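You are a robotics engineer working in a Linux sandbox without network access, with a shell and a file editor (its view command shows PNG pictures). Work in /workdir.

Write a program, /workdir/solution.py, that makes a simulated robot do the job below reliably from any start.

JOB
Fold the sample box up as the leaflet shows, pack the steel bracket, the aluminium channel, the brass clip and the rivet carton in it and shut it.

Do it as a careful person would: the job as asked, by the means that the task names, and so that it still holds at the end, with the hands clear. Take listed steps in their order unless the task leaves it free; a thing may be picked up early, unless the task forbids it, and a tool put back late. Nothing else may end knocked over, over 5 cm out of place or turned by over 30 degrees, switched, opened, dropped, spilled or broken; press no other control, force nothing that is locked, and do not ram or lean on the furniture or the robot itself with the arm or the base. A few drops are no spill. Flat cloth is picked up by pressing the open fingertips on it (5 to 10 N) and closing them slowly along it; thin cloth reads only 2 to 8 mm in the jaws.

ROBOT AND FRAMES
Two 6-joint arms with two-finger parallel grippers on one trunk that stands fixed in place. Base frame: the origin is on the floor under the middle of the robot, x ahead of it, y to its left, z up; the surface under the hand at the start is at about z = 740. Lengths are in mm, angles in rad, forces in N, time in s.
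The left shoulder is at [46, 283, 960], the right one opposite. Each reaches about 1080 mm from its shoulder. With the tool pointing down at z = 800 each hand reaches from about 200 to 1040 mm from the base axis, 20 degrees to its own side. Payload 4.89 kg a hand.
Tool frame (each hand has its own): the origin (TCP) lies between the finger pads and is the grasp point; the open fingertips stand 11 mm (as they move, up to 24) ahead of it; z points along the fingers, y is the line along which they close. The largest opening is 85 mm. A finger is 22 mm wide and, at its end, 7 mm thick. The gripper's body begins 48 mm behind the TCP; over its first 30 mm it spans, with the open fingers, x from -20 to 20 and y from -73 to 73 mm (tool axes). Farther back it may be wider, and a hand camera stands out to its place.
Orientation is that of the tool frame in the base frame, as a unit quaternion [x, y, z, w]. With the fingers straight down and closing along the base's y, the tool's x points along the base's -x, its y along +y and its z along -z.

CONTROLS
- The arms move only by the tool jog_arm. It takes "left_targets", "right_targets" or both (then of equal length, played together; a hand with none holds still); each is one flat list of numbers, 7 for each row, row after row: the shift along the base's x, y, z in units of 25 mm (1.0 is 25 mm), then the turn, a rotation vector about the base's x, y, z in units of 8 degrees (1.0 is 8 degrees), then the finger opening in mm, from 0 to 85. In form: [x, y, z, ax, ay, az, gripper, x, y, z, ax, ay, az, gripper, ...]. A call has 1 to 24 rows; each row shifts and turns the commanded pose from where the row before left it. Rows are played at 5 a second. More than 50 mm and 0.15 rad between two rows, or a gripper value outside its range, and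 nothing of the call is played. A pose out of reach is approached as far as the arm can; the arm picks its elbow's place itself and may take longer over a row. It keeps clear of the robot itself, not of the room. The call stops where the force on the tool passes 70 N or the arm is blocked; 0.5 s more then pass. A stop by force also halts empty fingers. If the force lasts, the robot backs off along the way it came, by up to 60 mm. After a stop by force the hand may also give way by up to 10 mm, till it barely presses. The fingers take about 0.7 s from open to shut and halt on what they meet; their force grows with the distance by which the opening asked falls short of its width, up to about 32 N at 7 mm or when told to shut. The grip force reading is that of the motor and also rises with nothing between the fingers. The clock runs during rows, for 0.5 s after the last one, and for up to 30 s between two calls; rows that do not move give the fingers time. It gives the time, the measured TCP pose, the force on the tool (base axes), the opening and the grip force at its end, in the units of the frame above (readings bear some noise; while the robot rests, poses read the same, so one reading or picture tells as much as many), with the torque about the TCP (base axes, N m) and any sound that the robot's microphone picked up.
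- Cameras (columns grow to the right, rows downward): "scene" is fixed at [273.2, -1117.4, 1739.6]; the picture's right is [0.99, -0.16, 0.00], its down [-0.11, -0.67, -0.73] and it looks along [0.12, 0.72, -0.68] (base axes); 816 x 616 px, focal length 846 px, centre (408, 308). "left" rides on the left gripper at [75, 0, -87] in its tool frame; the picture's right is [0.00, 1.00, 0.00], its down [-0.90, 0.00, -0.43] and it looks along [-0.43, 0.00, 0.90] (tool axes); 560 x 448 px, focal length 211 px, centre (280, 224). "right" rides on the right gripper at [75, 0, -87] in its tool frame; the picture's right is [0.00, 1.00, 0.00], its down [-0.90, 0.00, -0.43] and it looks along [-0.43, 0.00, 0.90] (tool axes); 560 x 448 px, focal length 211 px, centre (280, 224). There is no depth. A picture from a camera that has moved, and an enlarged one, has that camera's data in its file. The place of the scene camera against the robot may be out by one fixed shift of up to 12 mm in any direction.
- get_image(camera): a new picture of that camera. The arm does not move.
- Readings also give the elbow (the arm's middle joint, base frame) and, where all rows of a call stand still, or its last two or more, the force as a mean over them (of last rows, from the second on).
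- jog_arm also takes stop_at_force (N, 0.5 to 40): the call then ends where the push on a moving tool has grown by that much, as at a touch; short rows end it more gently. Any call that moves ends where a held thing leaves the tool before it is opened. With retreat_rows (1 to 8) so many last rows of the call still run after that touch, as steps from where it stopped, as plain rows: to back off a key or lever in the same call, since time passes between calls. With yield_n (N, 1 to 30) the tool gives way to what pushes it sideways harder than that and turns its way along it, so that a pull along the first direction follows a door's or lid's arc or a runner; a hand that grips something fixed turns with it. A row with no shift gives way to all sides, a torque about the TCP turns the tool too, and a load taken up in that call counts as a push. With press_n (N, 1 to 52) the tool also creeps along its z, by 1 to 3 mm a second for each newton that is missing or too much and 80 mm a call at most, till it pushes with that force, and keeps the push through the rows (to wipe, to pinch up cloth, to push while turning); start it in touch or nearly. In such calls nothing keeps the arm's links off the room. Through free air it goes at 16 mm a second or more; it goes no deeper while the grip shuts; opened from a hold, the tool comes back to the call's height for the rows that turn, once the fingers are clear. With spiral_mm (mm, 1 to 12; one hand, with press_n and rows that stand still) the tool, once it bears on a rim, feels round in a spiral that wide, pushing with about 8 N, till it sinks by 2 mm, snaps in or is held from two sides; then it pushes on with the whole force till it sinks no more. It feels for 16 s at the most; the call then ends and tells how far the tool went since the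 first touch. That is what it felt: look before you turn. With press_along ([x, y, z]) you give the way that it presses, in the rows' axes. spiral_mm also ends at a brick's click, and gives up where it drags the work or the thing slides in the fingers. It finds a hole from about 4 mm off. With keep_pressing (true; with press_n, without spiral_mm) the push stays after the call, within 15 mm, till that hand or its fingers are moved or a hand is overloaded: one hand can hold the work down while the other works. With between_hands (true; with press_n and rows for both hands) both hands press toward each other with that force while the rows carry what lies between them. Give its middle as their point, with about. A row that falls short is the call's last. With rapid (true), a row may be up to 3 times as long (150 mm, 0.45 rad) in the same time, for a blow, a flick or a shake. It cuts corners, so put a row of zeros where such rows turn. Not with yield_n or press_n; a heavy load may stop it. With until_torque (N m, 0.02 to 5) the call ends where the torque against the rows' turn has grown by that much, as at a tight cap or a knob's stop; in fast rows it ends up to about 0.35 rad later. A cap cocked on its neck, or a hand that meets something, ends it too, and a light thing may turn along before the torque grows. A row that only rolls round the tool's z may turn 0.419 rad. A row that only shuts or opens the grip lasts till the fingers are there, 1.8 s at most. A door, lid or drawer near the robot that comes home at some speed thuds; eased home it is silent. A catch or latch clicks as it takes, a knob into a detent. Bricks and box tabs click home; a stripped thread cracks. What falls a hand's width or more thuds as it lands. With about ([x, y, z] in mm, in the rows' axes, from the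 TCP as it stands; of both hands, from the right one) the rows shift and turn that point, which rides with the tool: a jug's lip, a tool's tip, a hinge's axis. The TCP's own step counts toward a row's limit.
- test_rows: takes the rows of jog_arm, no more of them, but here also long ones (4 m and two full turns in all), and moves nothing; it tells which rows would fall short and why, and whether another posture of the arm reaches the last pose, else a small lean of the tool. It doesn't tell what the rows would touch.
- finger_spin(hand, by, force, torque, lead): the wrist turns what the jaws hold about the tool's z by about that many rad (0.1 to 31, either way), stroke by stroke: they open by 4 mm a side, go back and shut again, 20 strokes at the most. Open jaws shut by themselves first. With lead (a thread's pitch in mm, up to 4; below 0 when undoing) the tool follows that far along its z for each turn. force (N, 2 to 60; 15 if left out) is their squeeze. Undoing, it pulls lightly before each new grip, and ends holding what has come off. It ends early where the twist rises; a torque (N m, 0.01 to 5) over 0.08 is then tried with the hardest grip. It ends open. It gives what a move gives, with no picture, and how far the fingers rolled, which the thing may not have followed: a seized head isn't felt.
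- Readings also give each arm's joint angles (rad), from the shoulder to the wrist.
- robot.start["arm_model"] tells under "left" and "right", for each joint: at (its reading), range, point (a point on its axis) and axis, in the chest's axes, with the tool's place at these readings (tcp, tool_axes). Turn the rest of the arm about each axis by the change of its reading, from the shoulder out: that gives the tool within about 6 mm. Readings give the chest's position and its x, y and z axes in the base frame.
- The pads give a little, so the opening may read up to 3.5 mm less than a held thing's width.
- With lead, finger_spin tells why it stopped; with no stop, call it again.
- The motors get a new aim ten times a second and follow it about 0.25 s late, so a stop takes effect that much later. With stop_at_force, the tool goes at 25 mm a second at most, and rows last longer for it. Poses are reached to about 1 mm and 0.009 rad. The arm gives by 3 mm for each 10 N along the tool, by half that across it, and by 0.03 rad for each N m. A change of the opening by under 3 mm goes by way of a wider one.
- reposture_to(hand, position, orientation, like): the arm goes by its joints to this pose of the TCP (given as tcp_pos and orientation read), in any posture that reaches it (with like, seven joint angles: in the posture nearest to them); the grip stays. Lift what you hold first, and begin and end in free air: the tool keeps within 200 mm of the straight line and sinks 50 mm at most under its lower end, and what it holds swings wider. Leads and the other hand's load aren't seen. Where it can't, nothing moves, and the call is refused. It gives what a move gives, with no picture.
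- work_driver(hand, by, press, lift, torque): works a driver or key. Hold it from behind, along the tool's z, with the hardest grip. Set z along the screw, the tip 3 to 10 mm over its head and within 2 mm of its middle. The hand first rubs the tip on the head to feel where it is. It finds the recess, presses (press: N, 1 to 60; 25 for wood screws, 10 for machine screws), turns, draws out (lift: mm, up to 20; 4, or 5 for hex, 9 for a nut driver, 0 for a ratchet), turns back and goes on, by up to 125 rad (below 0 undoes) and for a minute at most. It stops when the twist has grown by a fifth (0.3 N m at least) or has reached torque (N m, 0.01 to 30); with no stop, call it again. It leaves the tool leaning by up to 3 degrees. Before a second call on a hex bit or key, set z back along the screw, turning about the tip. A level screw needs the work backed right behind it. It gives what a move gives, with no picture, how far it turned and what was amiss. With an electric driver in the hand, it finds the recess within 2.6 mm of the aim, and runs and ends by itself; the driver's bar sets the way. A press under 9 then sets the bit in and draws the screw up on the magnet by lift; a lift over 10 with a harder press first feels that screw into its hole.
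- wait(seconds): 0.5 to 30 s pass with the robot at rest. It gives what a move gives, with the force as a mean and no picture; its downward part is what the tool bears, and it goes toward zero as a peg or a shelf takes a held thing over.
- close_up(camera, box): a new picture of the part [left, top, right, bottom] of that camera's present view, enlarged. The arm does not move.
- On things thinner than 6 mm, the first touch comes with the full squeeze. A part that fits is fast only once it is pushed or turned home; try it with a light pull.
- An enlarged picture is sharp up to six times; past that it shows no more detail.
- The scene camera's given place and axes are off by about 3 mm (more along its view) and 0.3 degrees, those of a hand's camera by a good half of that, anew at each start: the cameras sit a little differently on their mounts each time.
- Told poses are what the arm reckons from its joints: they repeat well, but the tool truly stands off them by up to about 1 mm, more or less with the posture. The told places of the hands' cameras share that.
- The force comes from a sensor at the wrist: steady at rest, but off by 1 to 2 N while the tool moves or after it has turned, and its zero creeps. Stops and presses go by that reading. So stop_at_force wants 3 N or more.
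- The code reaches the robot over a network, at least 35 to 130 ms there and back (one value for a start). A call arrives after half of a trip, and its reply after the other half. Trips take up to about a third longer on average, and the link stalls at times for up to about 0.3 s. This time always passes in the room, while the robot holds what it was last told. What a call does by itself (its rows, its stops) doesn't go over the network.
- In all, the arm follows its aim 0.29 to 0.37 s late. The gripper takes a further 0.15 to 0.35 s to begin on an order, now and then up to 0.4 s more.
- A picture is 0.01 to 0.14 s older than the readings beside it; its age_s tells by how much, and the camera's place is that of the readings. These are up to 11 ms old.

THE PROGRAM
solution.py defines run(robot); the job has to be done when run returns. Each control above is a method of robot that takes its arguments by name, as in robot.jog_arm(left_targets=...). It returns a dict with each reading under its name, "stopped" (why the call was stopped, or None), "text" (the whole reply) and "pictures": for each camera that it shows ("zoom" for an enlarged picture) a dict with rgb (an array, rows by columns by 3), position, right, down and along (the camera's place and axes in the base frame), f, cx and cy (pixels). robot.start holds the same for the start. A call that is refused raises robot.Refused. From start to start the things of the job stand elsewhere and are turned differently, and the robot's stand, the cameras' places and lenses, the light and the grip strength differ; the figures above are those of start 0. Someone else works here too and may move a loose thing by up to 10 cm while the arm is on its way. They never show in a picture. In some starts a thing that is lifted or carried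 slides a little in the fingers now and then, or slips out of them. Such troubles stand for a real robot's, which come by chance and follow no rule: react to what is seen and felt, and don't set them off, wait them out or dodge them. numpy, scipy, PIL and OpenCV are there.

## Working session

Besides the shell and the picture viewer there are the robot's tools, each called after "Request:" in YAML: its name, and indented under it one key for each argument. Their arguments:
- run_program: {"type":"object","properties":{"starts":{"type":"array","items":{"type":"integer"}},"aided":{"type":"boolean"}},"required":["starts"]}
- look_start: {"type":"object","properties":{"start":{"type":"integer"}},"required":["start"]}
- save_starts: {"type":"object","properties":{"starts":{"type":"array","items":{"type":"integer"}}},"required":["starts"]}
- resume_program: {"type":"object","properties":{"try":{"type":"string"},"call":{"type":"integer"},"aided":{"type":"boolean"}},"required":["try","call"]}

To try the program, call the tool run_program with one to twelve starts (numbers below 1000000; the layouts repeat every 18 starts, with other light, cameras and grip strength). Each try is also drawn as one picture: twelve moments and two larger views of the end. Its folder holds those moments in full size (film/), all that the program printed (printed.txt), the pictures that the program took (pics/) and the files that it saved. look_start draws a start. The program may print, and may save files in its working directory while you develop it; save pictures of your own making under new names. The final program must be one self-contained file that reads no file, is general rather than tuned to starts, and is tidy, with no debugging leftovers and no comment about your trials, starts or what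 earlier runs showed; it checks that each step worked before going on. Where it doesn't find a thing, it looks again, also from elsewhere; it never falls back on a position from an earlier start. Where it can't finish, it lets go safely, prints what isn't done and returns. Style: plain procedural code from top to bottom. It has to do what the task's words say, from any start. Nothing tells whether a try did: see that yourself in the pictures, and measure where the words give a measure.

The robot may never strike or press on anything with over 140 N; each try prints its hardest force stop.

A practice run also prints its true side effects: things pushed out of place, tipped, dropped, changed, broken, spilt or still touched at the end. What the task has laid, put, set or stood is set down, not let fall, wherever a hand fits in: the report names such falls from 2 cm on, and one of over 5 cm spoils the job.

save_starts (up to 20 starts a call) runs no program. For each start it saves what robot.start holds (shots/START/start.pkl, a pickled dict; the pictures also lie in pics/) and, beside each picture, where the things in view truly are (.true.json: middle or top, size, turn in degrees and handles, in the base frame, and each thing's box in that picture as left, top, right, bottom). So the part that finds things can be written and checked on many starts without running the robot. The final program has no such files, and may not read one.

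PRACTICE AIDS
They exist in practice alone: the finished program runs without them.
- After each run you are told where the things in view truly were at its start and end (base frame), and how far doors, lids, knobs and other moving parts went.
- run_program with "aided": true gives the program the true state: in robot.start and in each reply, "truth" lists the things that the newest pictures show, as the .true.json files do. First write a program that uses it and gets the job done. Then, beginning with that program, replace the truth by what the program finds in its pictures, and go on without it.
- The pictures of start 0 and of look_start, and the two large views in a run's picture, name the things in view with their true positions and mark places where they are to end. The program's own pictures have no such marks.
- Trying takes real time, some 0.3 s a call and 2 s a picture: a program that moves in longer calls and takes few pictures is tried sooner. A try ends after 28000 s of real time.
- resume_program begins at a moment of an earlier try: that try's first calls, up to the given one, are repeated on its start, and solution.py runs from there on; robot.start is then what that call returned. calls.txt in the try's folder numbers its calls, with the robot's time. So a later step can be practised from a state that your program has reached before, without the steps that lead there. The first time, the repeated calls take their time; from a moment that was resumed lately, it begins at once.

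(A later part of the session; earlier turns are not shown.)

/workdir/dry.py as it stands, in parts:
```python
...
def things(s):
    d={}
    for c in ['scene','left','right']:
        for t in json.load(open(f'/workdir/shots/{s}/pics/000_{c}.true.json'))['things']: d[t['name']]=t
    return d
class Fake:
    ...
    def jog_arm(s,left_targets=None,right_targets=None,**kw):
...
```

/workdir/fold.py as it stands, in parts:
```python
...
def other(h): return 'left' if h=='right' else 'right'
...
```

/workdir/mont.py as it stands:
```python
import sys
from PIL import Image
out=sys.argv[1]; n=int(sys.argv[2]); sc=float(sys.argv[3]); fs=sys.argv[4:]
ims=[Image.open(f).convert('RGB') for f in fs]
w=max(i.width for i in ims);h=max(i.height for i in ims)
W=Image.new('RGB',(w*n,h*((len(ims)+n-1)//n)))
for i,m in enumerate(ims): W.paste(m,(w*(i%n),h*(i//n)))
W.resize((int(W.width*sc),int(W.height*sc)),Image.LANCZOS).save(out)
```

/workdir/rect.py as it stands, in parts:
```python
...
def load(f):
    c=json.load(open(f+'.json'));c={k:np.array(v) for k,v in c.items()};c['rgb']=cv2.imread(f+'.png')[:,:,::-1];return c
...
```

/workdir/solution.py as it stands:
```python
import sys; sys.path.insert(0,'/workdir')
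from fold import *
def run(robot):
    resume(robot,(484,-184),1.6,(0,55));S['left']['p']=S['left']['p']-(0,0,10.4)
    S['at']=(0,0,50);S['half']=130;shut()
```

```bash
cd /workdir && ls runs/003_start2/pics; python3 mont.py pics/a.png 2 1 $(ls runs/003_start2/pics/*zoom*.png | sed -n 2,5p); python3 - <<'E'
from dry import things
import numpy as np
for n in range(18):
    T=things(n);b=T['sample box'];L=T.get('box leaflet')
    print(n,b['centre'][:2],b['yaw'],'leaf',L and (L['centre'][:2],L['yaw']),[ (k[:2],tuple(int(x) for x in T[k]['centre'][:2])) for k in ('steel bracket','aluminium channel','brass clip','rivet carton') if k in T])
E
```

```text
000_left.json
000_left.png
000_right.json
000_right.png
000_scene.json
000_scene.png
002_scene.json
002_scene.png
003_zoom.json
003_zoom.png
004_zoom.json
004_zoom.png
005_zoom.json
005_zoom.png
006_zoom.json
006_zoom.png
007_zoom.json
007_zoom.png
008_zoom.json
008_zoom.png
009_zoom.json
009_zoom.png
010_zoom.json
010_zoom.png
011_zoom.json
011_zoom.png
0 [460.0, -190.0] -178.0 leaf ([748.0, -268.0], -72.0) [('st', (378, 75)), ('al', (320, 60)), ('br', (443, 52)), ('ri', (441, 207))]
1 [351.0, -284.0] 174.0 leaf ([668.0, -340.0], -82.0) [('st', (305, -54)), ('al', (389, 143)), ('br', (547, 145)), ('ri', (320, 29))]
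2 [388.0, -233.0] -163.0 leaf ([700.0, -222.0], -74.0) [('st', (427, 33)), ('al', (402, 171)), ('br', (503, 170)), ('ri', (296, 48))]
3 [493.0, -188.0] 157.0 leaf ([815.0, -306.0], -92.0) [('st', (405, 54)), ('al', (357, 146)), ('br', (326, 68)), ('ri', (597, 30))]
4 [586.0, -156.0] -168.0 leaf None [('st', (487, 96)), ('al', (681, 129)), ('br', (433, 11)), ('ri', (563, 172))]
5 [511.0, -214.0] 174.0 leaf ([811.0, -304.0], -104.0) [('st', (479, 193)), ('al', (618, 146)), ('br', (485, 53)), ('ri', (619, 14))]
6 [519.0, -273.0] 173.0 leaf ([815.0, -361.0], -100.0) [('st', (495, 95)), ('al', (382, 69)), ('br', (579, -6)), ('ri', (677, -2))]
7 [507.0, -268.0] -155.0 leaf None [('st', (419, -60)), ('al', (640, -43)), ('br', (317, -126)), ('ri', (502, 52))]
8 [442.0, -80.0] 179.0 leaf ([745.0, -234.0], -105.0) [('st', (354, 162)), ('al', (527, 266)), ('br', (541, 198)), ('ri', (327, 260))]
9 [430.0, -210.0] -147.0 leaf ([775.0, -130.0], -94.0) [('st', (578, 30)), ('al', (353, 173)), ('br', (506, 150)), ('ri', (411, 84))]
10 [458.0, -70.0] 179.0 leaf ([763.0, -105.0], -83.0) [('st', (309, 122)), ('al', (380, 311)), ('br', (407, 166)), ('ri', (293, 238))]
11 [360.0, -126.0] 179.0 leaf ([717.0, -172.0], -103.0) [('st', (235, 87)), ('al', (300, 259)), ('br', (338, 188)), ('ri', (420, 226))]
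12 [496.0, -86.0] 153.0 leaf ([785.0, -222.0], -94.0) [('st', (710, 73)), ('al', (491, 165)), ('br', (621, 127)), ('ri', (395, 229))]
13 [434.0, -122.0] -178.0 leaf ([745.0, -90.0], -93.0) [('st', (321, 127)), ('al', (243, -61)), ('br', (246, 258)), ('ri', (448, 151))]
14 [424.0, -264.0] 161.0 leaf ([810.0, -247.0], -89.0) [('st', (479, 37)), ('al', (386, 26)), ('br', (389, 112)), ('ri', (460, 148))]
15 [503.0, -185.0] -164.0 leaf ([884.0, -150.0], -103.0) [('st', (425, 100)), ('al', (413, 22)), ('br', (574, 23)), ('ri', (550, 116))]
16 [421.0, -242.0] 175.0 leaf ([807.0, -206.0], -90.0) [('st', (622, 4)), ('al', (326, -14)), ('br', (439, 41)), ('ri', (498, 108))]
17 [482.0, -190.0] -179.0 leaf ([837.0, -92.0], -89.0) [('st', (505, 73)), ('al', (327, 33)), ('br', (500, 164)), ('ri', (412, 135))]
```

View /workdir/pics/a.png

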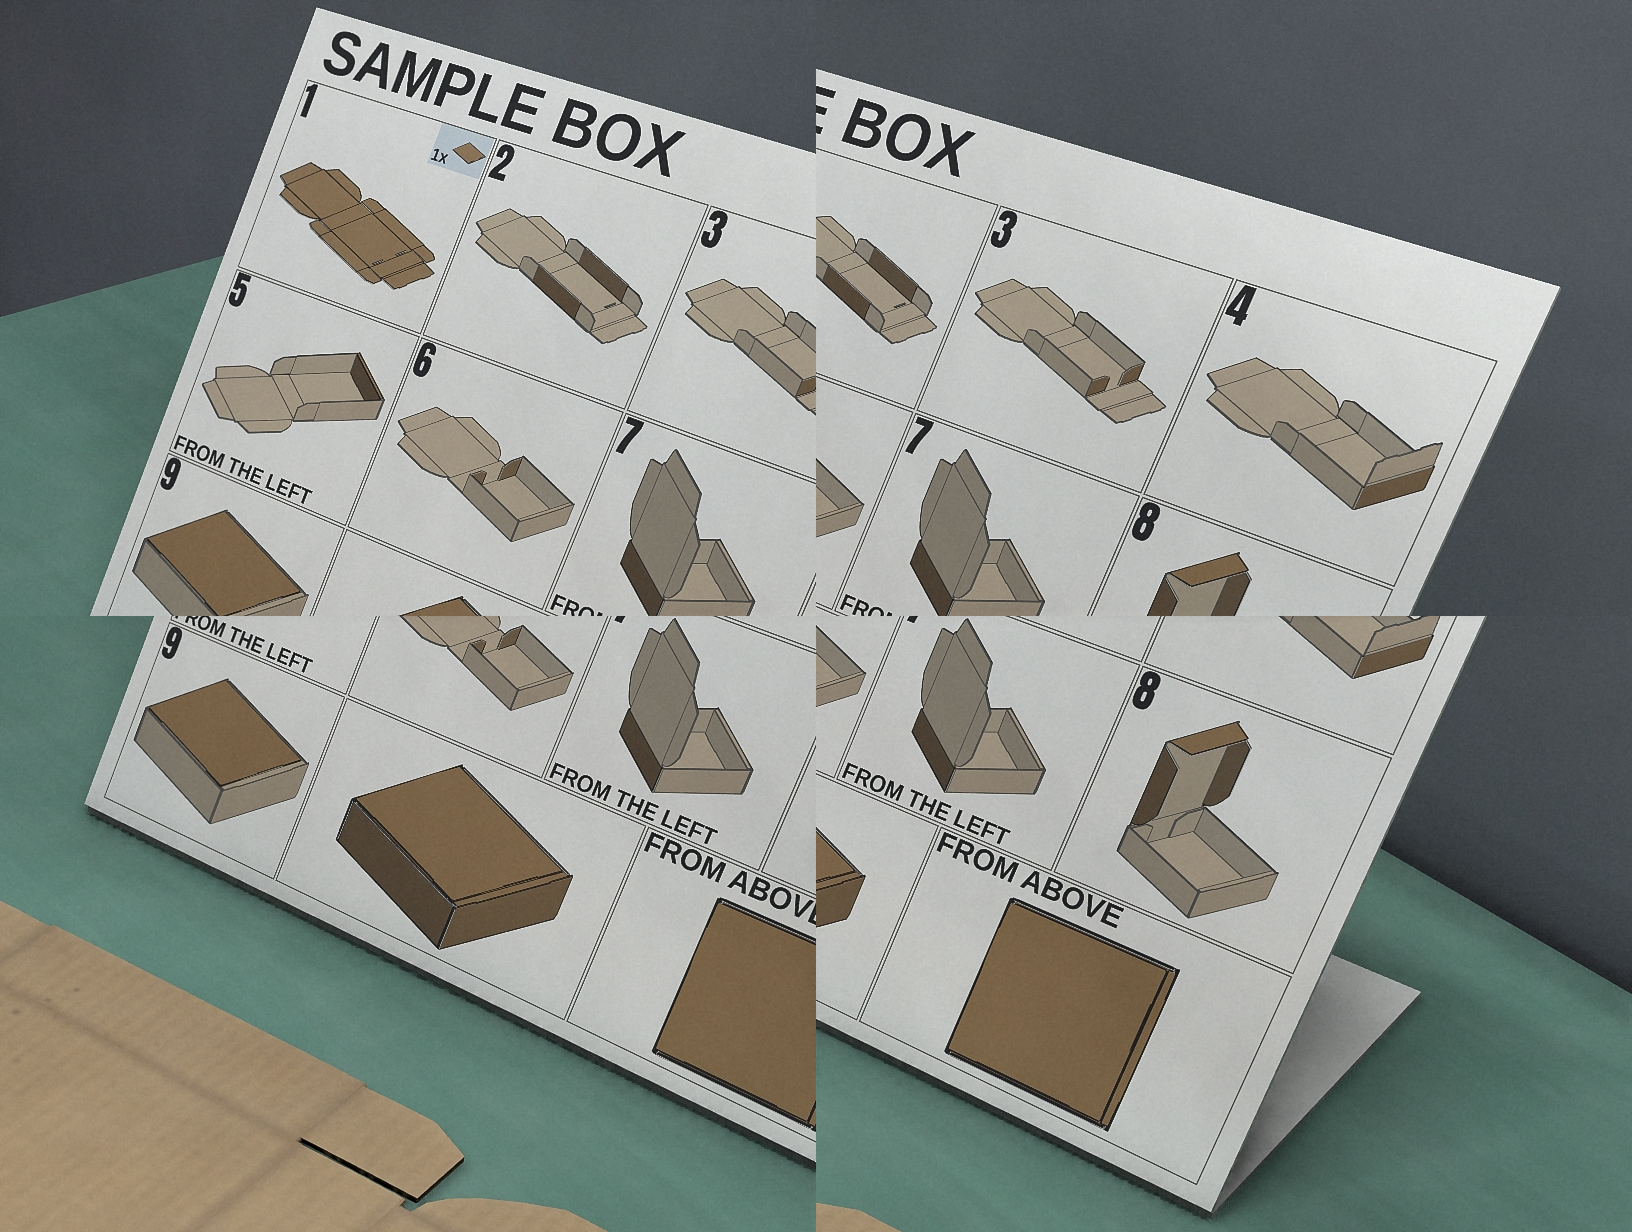

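```bash
cd /workdir && python3 - <<'E'
import pickle
from dry import things
for n in range(0,36,1):
    s=pickle.load(open(f'shots/{n}/start.pkl','rb'));T=things(n)
    if n<20: print(n,T['sample box']['foot_top_z'],[int(x) for x in s['left_tcp_pos']],[int(x) for x in s['right_tcp_pos']],s['pictures']['left']['f'],s['pictures']['right']['f'],s['chest position'])
print(list(things(0)))
E
grep -l "click" runs/*/printed.txt; cat $(dirname $(grep -l "click" runs/*/printed.txt | head -1))/solution.py; grep -B8 -A3 click $(grep -l "click" runs/*/printed.txt | head -1) | cut -c1-200; python3 mont.py pics/a.png 3 0.9 shots/{4,11,25}/pics/000_left.png shots/{4,11,25}/pics/000_right.png
```

```text
0 [740.0, 743.0] [663, 225, 1070] [568, -188, 995] 211.2 211.2 [0.0, -0.1, 960.0]
1 [740.0, 743.0] [550, 104, 1033] [575, -411, 982] 211.2 211.2 [-0.1, 0.1, 959.9]
2 [740.0, 743.0] [639, 204, 1006] [489, -273, 1060] 211.2 211.2 [-0.0, -0.1, 960.0]
3 [740.0, 743.0] [621, 233, 972] [636, -272, 985] 211.2 211.2 [0.0, 0.2, 960.0]
4 [740.0, 743.0] [526, 193, 1047] [624, -260, 984] 211.2 211.2 [0.1, -0.2, 959.8]
5 [740.0, 743.0] [615, 239, 1009] [562, -259, 1081] 211.2 211.2 [-0.0, 0.1, 960.0]
6 [740.0, 743.0] [537, 159, 1047] [604, -366, 983] 211.2 211.2 [0.1, -0.0, 960.1]
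7 [740.0, 743.0] [593, 38, 1000] [604, -492, 1074] 211.2 211.2 [0.0, 0.0, 960.1]
8 [740.0, 743.0] [477, 398, 1004] [554, -78, 1055] 211.2 211.2 [0.0, 0.0, 960.1]
9 [740.0, 743.0] [576, 149, 973] [661, -396, 1066] 211.2 211.2 [-0.0, 0.0, 959.9]
10 [740.0, 743.0] [502, 322, 999] [605, -109, 1069] 211.2 211.2 [-0.0, 0.2, 959.9]
11 [740.0, 743.0] [482, 416, 1050] [557, -53, 993] 211.2 211.2 [-0.0, -0.1, 960.1]
12 [740.0, 743.0] [557, 256, 1008] [624, -116, 1009] 211.2 211.2 [-0.1, -0.1, 960.1]
13 [740.0, 743.0] [543, 330, 1039] [554, -215, 1038] 211.2 211.2 [0.1, 0.0, 959.9]
14 [740.0, 743.0] [546, 125, 1043] [666, -405, 1070] 211.2 211.2 [0.3, -0.2, 960.1]
15 [740.0, 743.0] [674, 209, 986] [624, -254, 1032] 211.2 211.2 [-0.0, 0.2, 960.0]
16 [740.0, 743.0] [546, 126, 1033] [630, -358, 985] 211.2 211.2 [0.1, 0.2, 960.0]
17 [740.0, 743.0] [662, 238, 1022] [616, -375, 1069] 211.2 211.2 [0.1, -0.1, 960.0]
18 [740.0, 743.0] [626, 217, 989] [568, -252, 1030] 211.2 211.2 [-0.0, -0.1, 960.1]
19 [740.0, 743.0] [524, 196, 1032] [612, -293, 986] 211.2 211.2 [-0.1, 0.0, 960.2]
['sample box', 'steel bracket', 'sample box inside', 'aluminium channel', 'brass clip', 'rivet carton', 'sample box left side', 'box leaflet', 'sample box left back ear', 'sample box left front ear', 'sample box back wall', 'sample box front wall', 'sample box wall top', 'sample box inner wall', 'sample box right side', 'sample box left lid wing']
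runs/025_start17/printed.txt
import sys; sys.path.insert(0,'/workdir')
from fold import *
def run(robot):
    resume(robot,(484,-191),1,(3,0))
    R=ori(0)
    def at(g,z,y=83,n=1): return P((0,y,z+24),R,g,n=n)
    S['left']['p']=at(3,26)[0]
    go(left=[at(3,15,n=2)],tag='back');see()
    for z,g in ((10,3),(6,3),(6,7),(3,7),(3,9)):
        go(left=at(g,z,n=4),tag=f'z{z} g{g}');print(S['last']['left_grip_force']);see()
    go(left=[at(24,10,n=4),at(24,62),at(0,62,n=3)],tag='out');see()
    for z in (42,36):
        go(left=at(0,z,81,n=3),tag='press');see()
    go(left=at(0,70),tag='up');see()
z3 g7 t114/14 l p(0.3,83.5,31.5) e(0.3,0.5,4.5) a0.5 F(-1.4,1.5,8.0) g9.6
7.6
   T  box(0.0,0.0,1.0) yaw-178.0 tilt0; inner wall=100; wall top=80;
z3 g9 t116/17 l p(0.4,83.5,31.1) e(0.4,0.5,4.1) a0.5 F(-0.6,-2.3,-1.5) g9.6
2.2
   T  box(0.0,0.0,1.0) yaw-178.0 tilt0;
out t119/21 l p(-0.8,83.0,86.1) e(-0.8,0.0,0.1) a0.5 F(-1.8,-2.4,-2.9) g0.0
   T  box(0.0,0.0,1.0) yaw-178.0 tilt0; inner wall=99;
   ! heard: click, click
press t120/24 l p(-1.0,80.5,73.9) e(-1.0,-0.5,7.9) a0.6 F(-4.7,1.3,15.7) g0.0
   T  box(0.0,0.0,1.0) yaw-178.0 tilt0; wall top=86; inner wall=93;
press t122/26 l p(-0.8,80.3,73.2) e(-0.8,-0.7,13.2) a0.6 F(-6.5,3.9,27.1) g0.0
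```

View /workdir/pics/a.png

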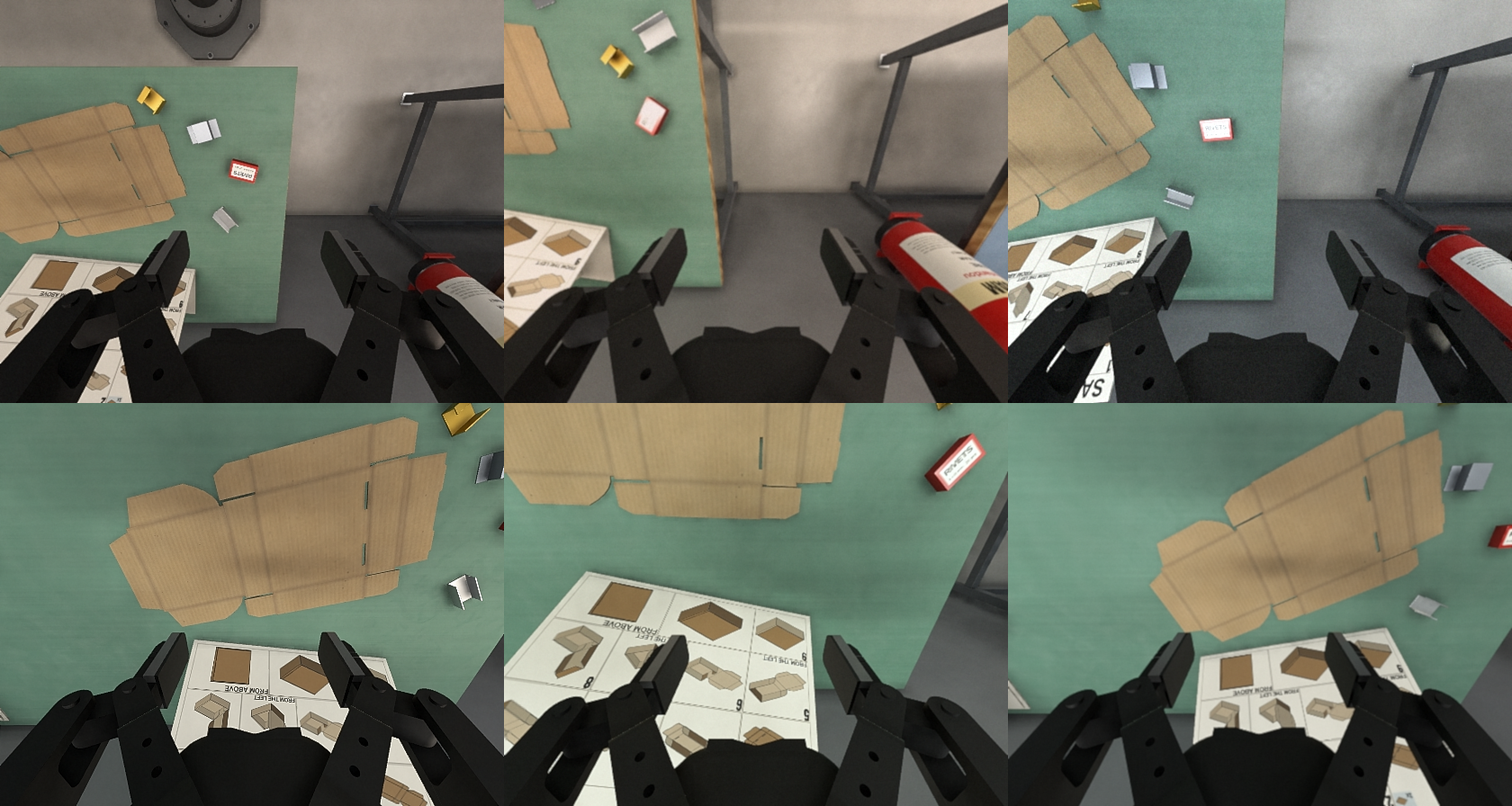

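```bash
cd /workdir && mkdir -p parts && cat > parts/1_head.py <<'E'
"""Fold the sample box as its leaflet shows, pack four things in it and shut it.

Lengths are in mm and angles in degrees. The box frame lies on the table under the middle of the
box's floor: X points to the side wall far from the robot, Y to the front wall and Z up.
"""
import re
from types import SimpleNamespace

import cv2
import numpy as np
from scipy.spatial.transform import Rotation

HANDS = ('left', 'right')
SHOULDER = {'left': np.array([60, 420]), 'right': np.array([60, -420])}
TABLE = 740.0
UP = np.array([0, 0, 1.0])
TIP = np.array([0, 0, 24.0])  # shut fingertips in the tool frame
HOVER = 110
ATTEMPTS = 4

CARD = 3.0  # thickness; the hinges lie halfway up
MAP_ORIGIN = np.array([100, -950])  # the map of the table has one cell for each mm
MAP_SIZE = (900, 1450)


def mirrored(*half):
    return list(half) + [(-x, y) for x, y in reversed(half)]


# Panels of the flat blank: (parent, point on the hinge, way out from the hinge, outline).
PANELS = {
    'floor': (None, None, None, mirrored((81.5, -86.6), (81.5, 86.6))),
    'front wall': ('floor', (0, 86.6), (0, 1), mirrored((83.3, 86.6), (83.3, 134.6))),
    'wall top': ('front wall', (0, 134.6), (0, 1), mirrored((79, 134.6), (79, 141.4))),
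    'inner wall': ('wall top', (0, 141.4), (0, 1), mirrored((79, 141.4), (76.5, 189.3))),
    'back wall': ('floor', (0, -86.6), (0, -1), mirrored((81.7, -86.6), (81.7, -134.7))),
    'lid': ('back wall', (0, -134.7), (0, -1), mirrored((78, -134.7), (78, -298))),
    'flap': ('lid', (0, -298), (0, -1), mirrored((72, -298), (61, -338))),
}
SIDES = {'far': 1, 'near': -1}
for side, sign in SIDES.items():
    for part, parent, *shape in (
            ('side', 'floor', (81.5, 0), (1, 0), [(81.5, -84), (130, -84), (130, 84), (81.5, 84)]),
            ('front ear', side + ' side', (106, 83.5), (0, 1),
             [(84.8, 83.5), (128.3, 83.5), (128.3, 123.5), (118, 143.5), (84.8, 143.5)]),
            ('back ear', side + ' side', (106, -83.5), (0, -1),
             [(84.8, -83.5), (128.3, -83.5), (128.3, -119), (118, -139), (84.8, -139)]),
            ('wing', 'lid', (77.3, -228), (1, 0),
             [(78, -141), (86, -143), (93, -148), (102, -159), (117.5, -186), (117.5, -276), (78, -291)])):
        PANELS[f'{side} {part}'] = (parent, *(np.multiply(points, (sign, 1)) for points in shape))

# What is known so far. `aim` holds each hand's commanded (position, turn, opening); `box` holds
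# the box's x, y and yaw in the base frame and the angle of each panel against its parent.
now = SimpleNamespace(robot=None, reply=None, aim={}, box={}, bare=None)


class Setback(Exception):
    """A step went wrong and may be tried again."""


class GiveUp(Exception):
    """The job cannot be finished."""


E
cat > parts/2_move.py <<'E'
# ---------------------------------------------------------------- frames and the box's shape

def cos(angle):
    return np.cos(np.radians(angle))


def sin(angle):
    return np.sin(np.radians(angle))


def spin(angle, axis='z'):
    return Rotation.from_euler(axis, angle, degrees=True)


def to_base(points, box=None):
    box = box or now.box
    return spin(box['yaw']).apply(points) + (box['x'], box['y'], TABLE)


def to_box(points):
    return spin(-now.box['yaw']).apply(np.subtract(points, (now.box['x'], now.box['y'], TABLE)))


def folded(name, points, box=None):
    """Where points of a panel of the flat blank stand in the box frame, as the box is folded."""
    box = box or now.box
    points = np.array(points, float)
    while name != 'floor':
        parent, hinge, out, _ = PANELS[name]
        out = np.array([*out, 0])
        along = ((points - (*hinge, 0)) @ out)[..., None]
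        above = points[..., 2:] - CARD / 2
        c, s = cos(box[name]) - 1, sin(box[name])
        points = points + (along * c - above * s) * out + (along * s + above * c) * UP
        name = parent
    return points


# ---------------------------------------------------------------- moving the hands

def tool(yaw=0, lean=0, toward=0):
    """Fingers down, closing along Y turned by `yaw`, with the wrist leaning `toward` a bearing."""
    tilt = Rotation.from_rotvec(np.radians(lean) * np.array([-sin(toward), cos(toward), 0]))
    return tilt * spin(yaw) * spin(180, 'y')


def reach(opening):
    """How far the fingertips stand ahead of the TCP."""
    return float(np.interp(opening, (0, 20, 40, 60, 85), (24, 23.7, 22, 18.7, 11.5)))


def pose(point, turn, opening=0, at=TIP, rows=1):
    """A waypoint that puts the tool's point `at` on `point` of the box frame, in `rows` at least."""
    return to_base(np.subtract(point, turn.apply(at))), spin(now.box['yaw']) * turn, opening, rows


def measured(hand):
    return np.array(now.reply[hand + '_tcp_pos']), Rotation.from_quat(now.reply[hand + '_orientation'])


def fingertip(hand, at=TIP):
    position, turn = measured(hand)
    return to_box(position + turn.apply(at))


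def force(hand):
    return spin(-now.box['yaw']).apply(now.reply[hand + '_ft_force'])


def raised(hand, height=HOVER, rows=1):
    """The waypoint straight above the hand with its fingertips at `height` at least."""
    position, turn, opening = now.aim[hand]
    short = height - to_box(position + turn.apply(TIP))[2]
    return position + max(short, 0) * UP, turn, opening, rows


def interpolate(paths):
    """Cut the hands' waypoints into rows that are short enough and played together."""
    rows = {hand: [now.aim[hand]] for hand in paths}
    for index in range(max(map(len, paths.values()))):
        count, legs = 1, {}
        for hand, path in paths.items():
            start, start_turn, _ = rows[hand][-1]
            position, turn, opening, least = path[index] if index < len(path) else (*rows[hand][-1], 1)
            shift, twist = position - start, (turn * start_turn.inv()).as_rotvec()
            legs[hand] = start, start_turn, shift, twist, opening
            count = max(count, least, int(np.ceil(max(np.linalg.norm(shift) / 45, np.linalg.norm(twist) / 0.14))))
        for hand, (start, start_turn, shift, twist, opening) in legs.items():
            rows[hand] += [(start + shift * share, Rotation.from_rotvec(twist * share) * start_turn, opening)
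                           for share in np.arange(1, count + 1) / count]
    return {hand: path[1:] for hand, path in rows.items()}


def move(touch=None, **paths):
    """Take the hands through their waypoints. With `touch` (N), end at a touch and tell if there was one."""
    rows = interpolate(paths)
    while any(rows.values()):
        call = {'stop_at_force': touch} if touch else {}
        for hand, path in rows.items():
            call[hand + '_targets'] = targets = []
            for position, turn, opening in path[:24]:
                shift = (position - now.aim[hand][0]) / 25
                twist = np.degrees((turn * now.aim[hand][1].inv()).as_rotvec()) / 8
                targets += map(float, (*shift, *twist, opening))
                now.aim[hand] = position, turn, opening
        now.reply = now.robot.jog_arm(**call)
        now.clicks += ''.join(re.findall('heard:.*', now.reply['text'])).count('click')
        reason = now.reply['stopped']
        if not reason:
            rows = {hand: path[24:] for hand, path in rows.items()}
            continue
        # A stop resets the aim of both hands, so a hand that was pressing has to be told again.
        row = re.search(r'in row (\d+)', now.reply['text'])
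        played = int(row.group(1)) - 1 if row else 24
        rest = {hand: [(*aim, 1) for aim in rows.get(hand, [])[played:] or [now.aim[hand]]] for hand in HANDS}
        now.aim = {hand: (*measured(hand), now.aim[hand][2]) for hand in HANDS}
        if 'left the tool' in reason:
            rows = interpolate(rest)
        elif touch and 'as was asked' in reason:
            return True
        else:
            raise Setback(reason)
    return False


def wait(seconds):
    now.reply = now.robot.wait(seconds=seconds)


E
cat > parts/3_see.py <<'E'
# ---------------------------------------------------------------- seeing

def look(camera):
    """Take a picture, lay it on the map of the table and sort its cells into table, card and other."""
    picture = now.robot.get_image(camera=camera)['pictures'][camera]
    level = np.log(cv2.GaussianBlur(picture['rgb'].astype(np.float32), (0, 0), 0.7) + 4)
    tint = level[..., ::2] - level[..., 1:2]
    green = np.array([-0.22, -0.15])
    for spread in (0.16, 0.1, 0.08):
        alike = np.linalg.norm(tint - green, axis=2) < spread
        green = np.median(tint[alike], axis=0) if alike.mean() > 0.01 else green
    tint = (tint - green).astype(np.float32)
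    brownness, offness = tint @ (2.15, -0.79), np.abs(tint @ (0.34, 0.94))
    evidence = np.clip((brownness - 0.5) * 4, -1, 1) * (offness < 0.11) * (np.abs(brownness - 0.5) < 1)

    row, column = np.indices(evidence.shape)
    down, across = (row - picture['cy']) / picture['f'], np.abs(column - picture['cx']) / picture['f']
    fingers = (down > 0.05) & (level.max(axis=2) < np.log(45)) if camera in HANDS else down > np.inf
    clear = cv2.dilate(fingers.astype(np.uint8), np.ones((25, 25), np.uint8)) == 0

    eye = np.array(picture['position']) - (*MAP_ORIGIN, TABLE)
    lens = np.array([[picture['f'], 0, picture['cx'] - 0.5], [0, picture['f'], picture['cy'] - 0.5], [0, 0, 1]])
    axes = np.array([picture['right'], picture['down'], picture['along']])
    rays = np.dstack([column, row, np.ones_like(row)]) @ np.linalg.inv(lens).T @ axes
    clear &= rays[..., 2] < -0.4 * np.linalg.norm(rays, axis=2)
    to_picture = lens @ axes @ np.column_stack([(1, 0, 0), (0, 1, 0), -eye])

    def laid(image):
        return cv2.warpPerspective(image.astype(np.float32), to_picture, MAP_SIZE,
                                   flags=cv2.INTER_LINEAR | cv2.WARP_INVERSE_MAP)

    return SimpleNamespace(eye=eye, seen=laid(clear) > 0.99, card=laid(evidence * clear), tint=laid(tint),
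                           light=laid(level.mean(axis=2)))


def cast(view, points):
    """The map cells in front of which the view sees points of the base frame."""
    points = points - (*MAP_ORIGIN, TABLE)
    depth = np.maximum(view.eye[2] - points[..., 2:], 20)
    return view.eye[:2] + (points[..., :2] - view.eye[:2]) * view.eye[2] / depth


def corners(box):
    return [to_base(folded(name, [(*point, z) for point in panel[3] for z in (0, CARD)], box), box)
            for name, panel in PANELS.items()]


def silhouette(view, panels):
    mask = np.zeros(MAP_SIZE[::-1], np.uint8)
    for points in panels:
        cv2.fillConvexPoly(mask, cv2.convexHull(np.round(cast(view, points) * 16).astype(np.int32)), 1, shift=4)
    return mask


def match(views, box):
    """How much more card than table the views show where the box would be."""
    panels = corners(box)
    masks = [silhouette(view, panels) for view in views]
    return sum(cv2.mean(view.card, mask)[0] * cv2.countNonZero(mask) for view, mask in zip(views, masks))


def fit(views, box, angles=()):
    """Shift and turn the box, and bend the named panels, till it matches the views best."""
    best = match(views, box)
    for step in (16, 4, 1.5, 0.5):
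        improved = True
        while improved:
            improved = False
            changes = [{'x': 1}, {'y': 1}, {'yaw': 0.3}, {'yaw': 0.3, 'x': -0.6}] + [{name: 1} for name in angles]
            for change in changes:
                for size in (step, -step):
                    trial = {**box, **{key: box[key] + size * share for key, share in change.items()}}
                    score = match(views, trial)
                    if score > best + 1:
                        box, best, improved = trial, score, True
                        break
    return box


def misfit(views):
    """The area (mm²) of table that shows where the box is taken to be."""
    panels = corners(now.box)
    return max(np.sum((view.card < -0.5) & (cv2.erode(silhouette(view, panels), np.ones((13, 13), np.uint8)) > 0))
               for view in views)


def find_blank(views):
    """The pose of the flat blank, from the largest patch of card."""
    card = cv2.morphologyEx(np.uint8(sum(view.card for view in views) > 0.5), cv2.MORPH_OPEN, np.ones((9, 9), np.uint8))
    card = cv2.morphologyEx(card, cv2.MORPH_CLOSE, np.ones((9, 9), np.uint8))
    patches = cv2.findContours(card, cv2.RETR_EXTERNAL, cv2.CHAIN_APPROX_SIMPLE)[0]
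    if not patches:
        return now.box
    middle, size, angle = cv2.minAreaRect(max(patches, key=cv2.contourArea))
    x, y = middle + MAP_ORIGIN
    yaw = (angle + (90 if size[0] > size[1] else 0) + 90) % 180 - 90
    guesses = [{**now.box, 'x': x - 74 * sin(a), 'y': y + 74 * cos(a), 'yaw': a} for a in (yaw, yaw - np.copysign(180, yaw))]
    return fit(views, max(guesses, key=lambda box: match(views, box)))


E
cat > tv.py <<'E'
import pickle,time,sys
from dry import things
exec(open('parts/1_head.py').read()+open('parts/2_move.py').read()+open('parts/3_see.py').read())
class R:
    def __init__(s,n): s.start=pickle.load(open(f'shots/{n}/start.pkl','rb'))
    def get_image(s,camera): return s.start
ims=[]
for n in range(36):
    now.robot=R(n);now.box=dict.fromkeys(PANELS,0);now.box.update(x=400,y=-150,yaw=0)
    t=time.time();V=[look(c) for c in ('left','right','scene')];t1=time.time()
    b=find_blank(V);t2=time.time();now.box=b=fit(V[:2],b);T=things(n)['sample box']
    print(n,'%.1f %.1f %.1f'%(b['x']-T['centre'][0],b['y']-T['centre'][1],(b['yaw']-T['yaw'])%360-180),misfit(V[:2]),'%.2f %.2f'%(t1-t,t2-t1))
    if n>=18:
        g=np.any([v.card<-0.5 for v in V],0);c=np.any([v.card>0.5 for v in V],0);s=np.any([v.seen for v in V],0)
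        im=np.zeros(g.shape+(3,),np.uint8);im[s]=128;im[c]=(60,140,200);im[g]=(60,160,60);ims.append(cv2.resize(im[::-1],None,fx=.3,fy=.3,interpolation=cv2.INTER_AREA))
cv2.imwrite('pics/a.png',np.vstack([np.hstack(ims[i:i+6]) for i in (0,6,12)]))
E
python3 tv.py
```

```text
0 -1.6 1.8 0.3 77 0.54 0.22
1 0.5 -0.6 0.2 11 0.41 0.21
2 -2.0 -1.2 -0.3 3 0.33 0.16
3 2.6 -2.6 -0.3 12 0.34 0.19
4 -0.1 0.4 -0.2 17 0.33 0.16
5 -1.5 1.3 -0.1 0 0.41 0.34
6 2.5 1.1 -0.6 0 0.46 0.29
7 -0.5 3.2 -0.1 28 0.47 0.31
8 -2.4 -1.2 -0.5 32 0.45 0.38
9 0.4 1.6 0.5 53 0.47 0.40
10 0.2 0.7 -0.5 1 0.49 0.41
11 -1.8 -2.4 -0.2 0 0.47 0.27
12 -0.9 1.2 0.5 0 0.48 0.38
13 -0.3 -2.7 -0.0 3 0.47 0.34
14 0.9 -1.8 -0.1 2 0.46 0.43
15 -2.2 -0.2 -0.1 2 0.45 0.38
16 -2.3 2.2 0.0 47 0.38 0.33
17 -0.2 -1.9 0.1 0 0.36 0.26
18 -1.1 -2.0 0.4 41 0.35 0.27
19 0.8 -2.4 -0.1 38 0.44 0.31
20 1.1 -0.7 0.1 3 0.36 0.26
21 -1.9 -0.8 -0.9 0 0.36 0.30
22 0.8 -3.0 -0.0 5 0.39 0.26
23 0.2 1.7 0.3 6 0.40 0.31
24 -0.2 -1.2 -0.2 5 0.40 0.27
25 0.1 -1.3 -0.2 0 0.44 0.24
26 -1.8 -1.3 -0.6 9 0.42 0.32
27 -0.6 1.1 0.1 8 0.44 0.31
28 -0.2 -2.4 -0.5 13 0.35 0.25
29 -3.9 1.7 -0.6 42 0.33 0.33
30 -1.4 -1.8 0.3 8 0.43 0.20
31 -0.1 0.6 -0.0 1 0.35 0.23
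32 -1.9 -0.6 -0.2 0 0.39 0.19
33 -1.2 1.2 -0.2 0 0.32 0.24
34 -0.2 1.8 -0.0 18 0.35 0.20
35 -2.8 -0.2 0.1 101 0.42 0.38
```

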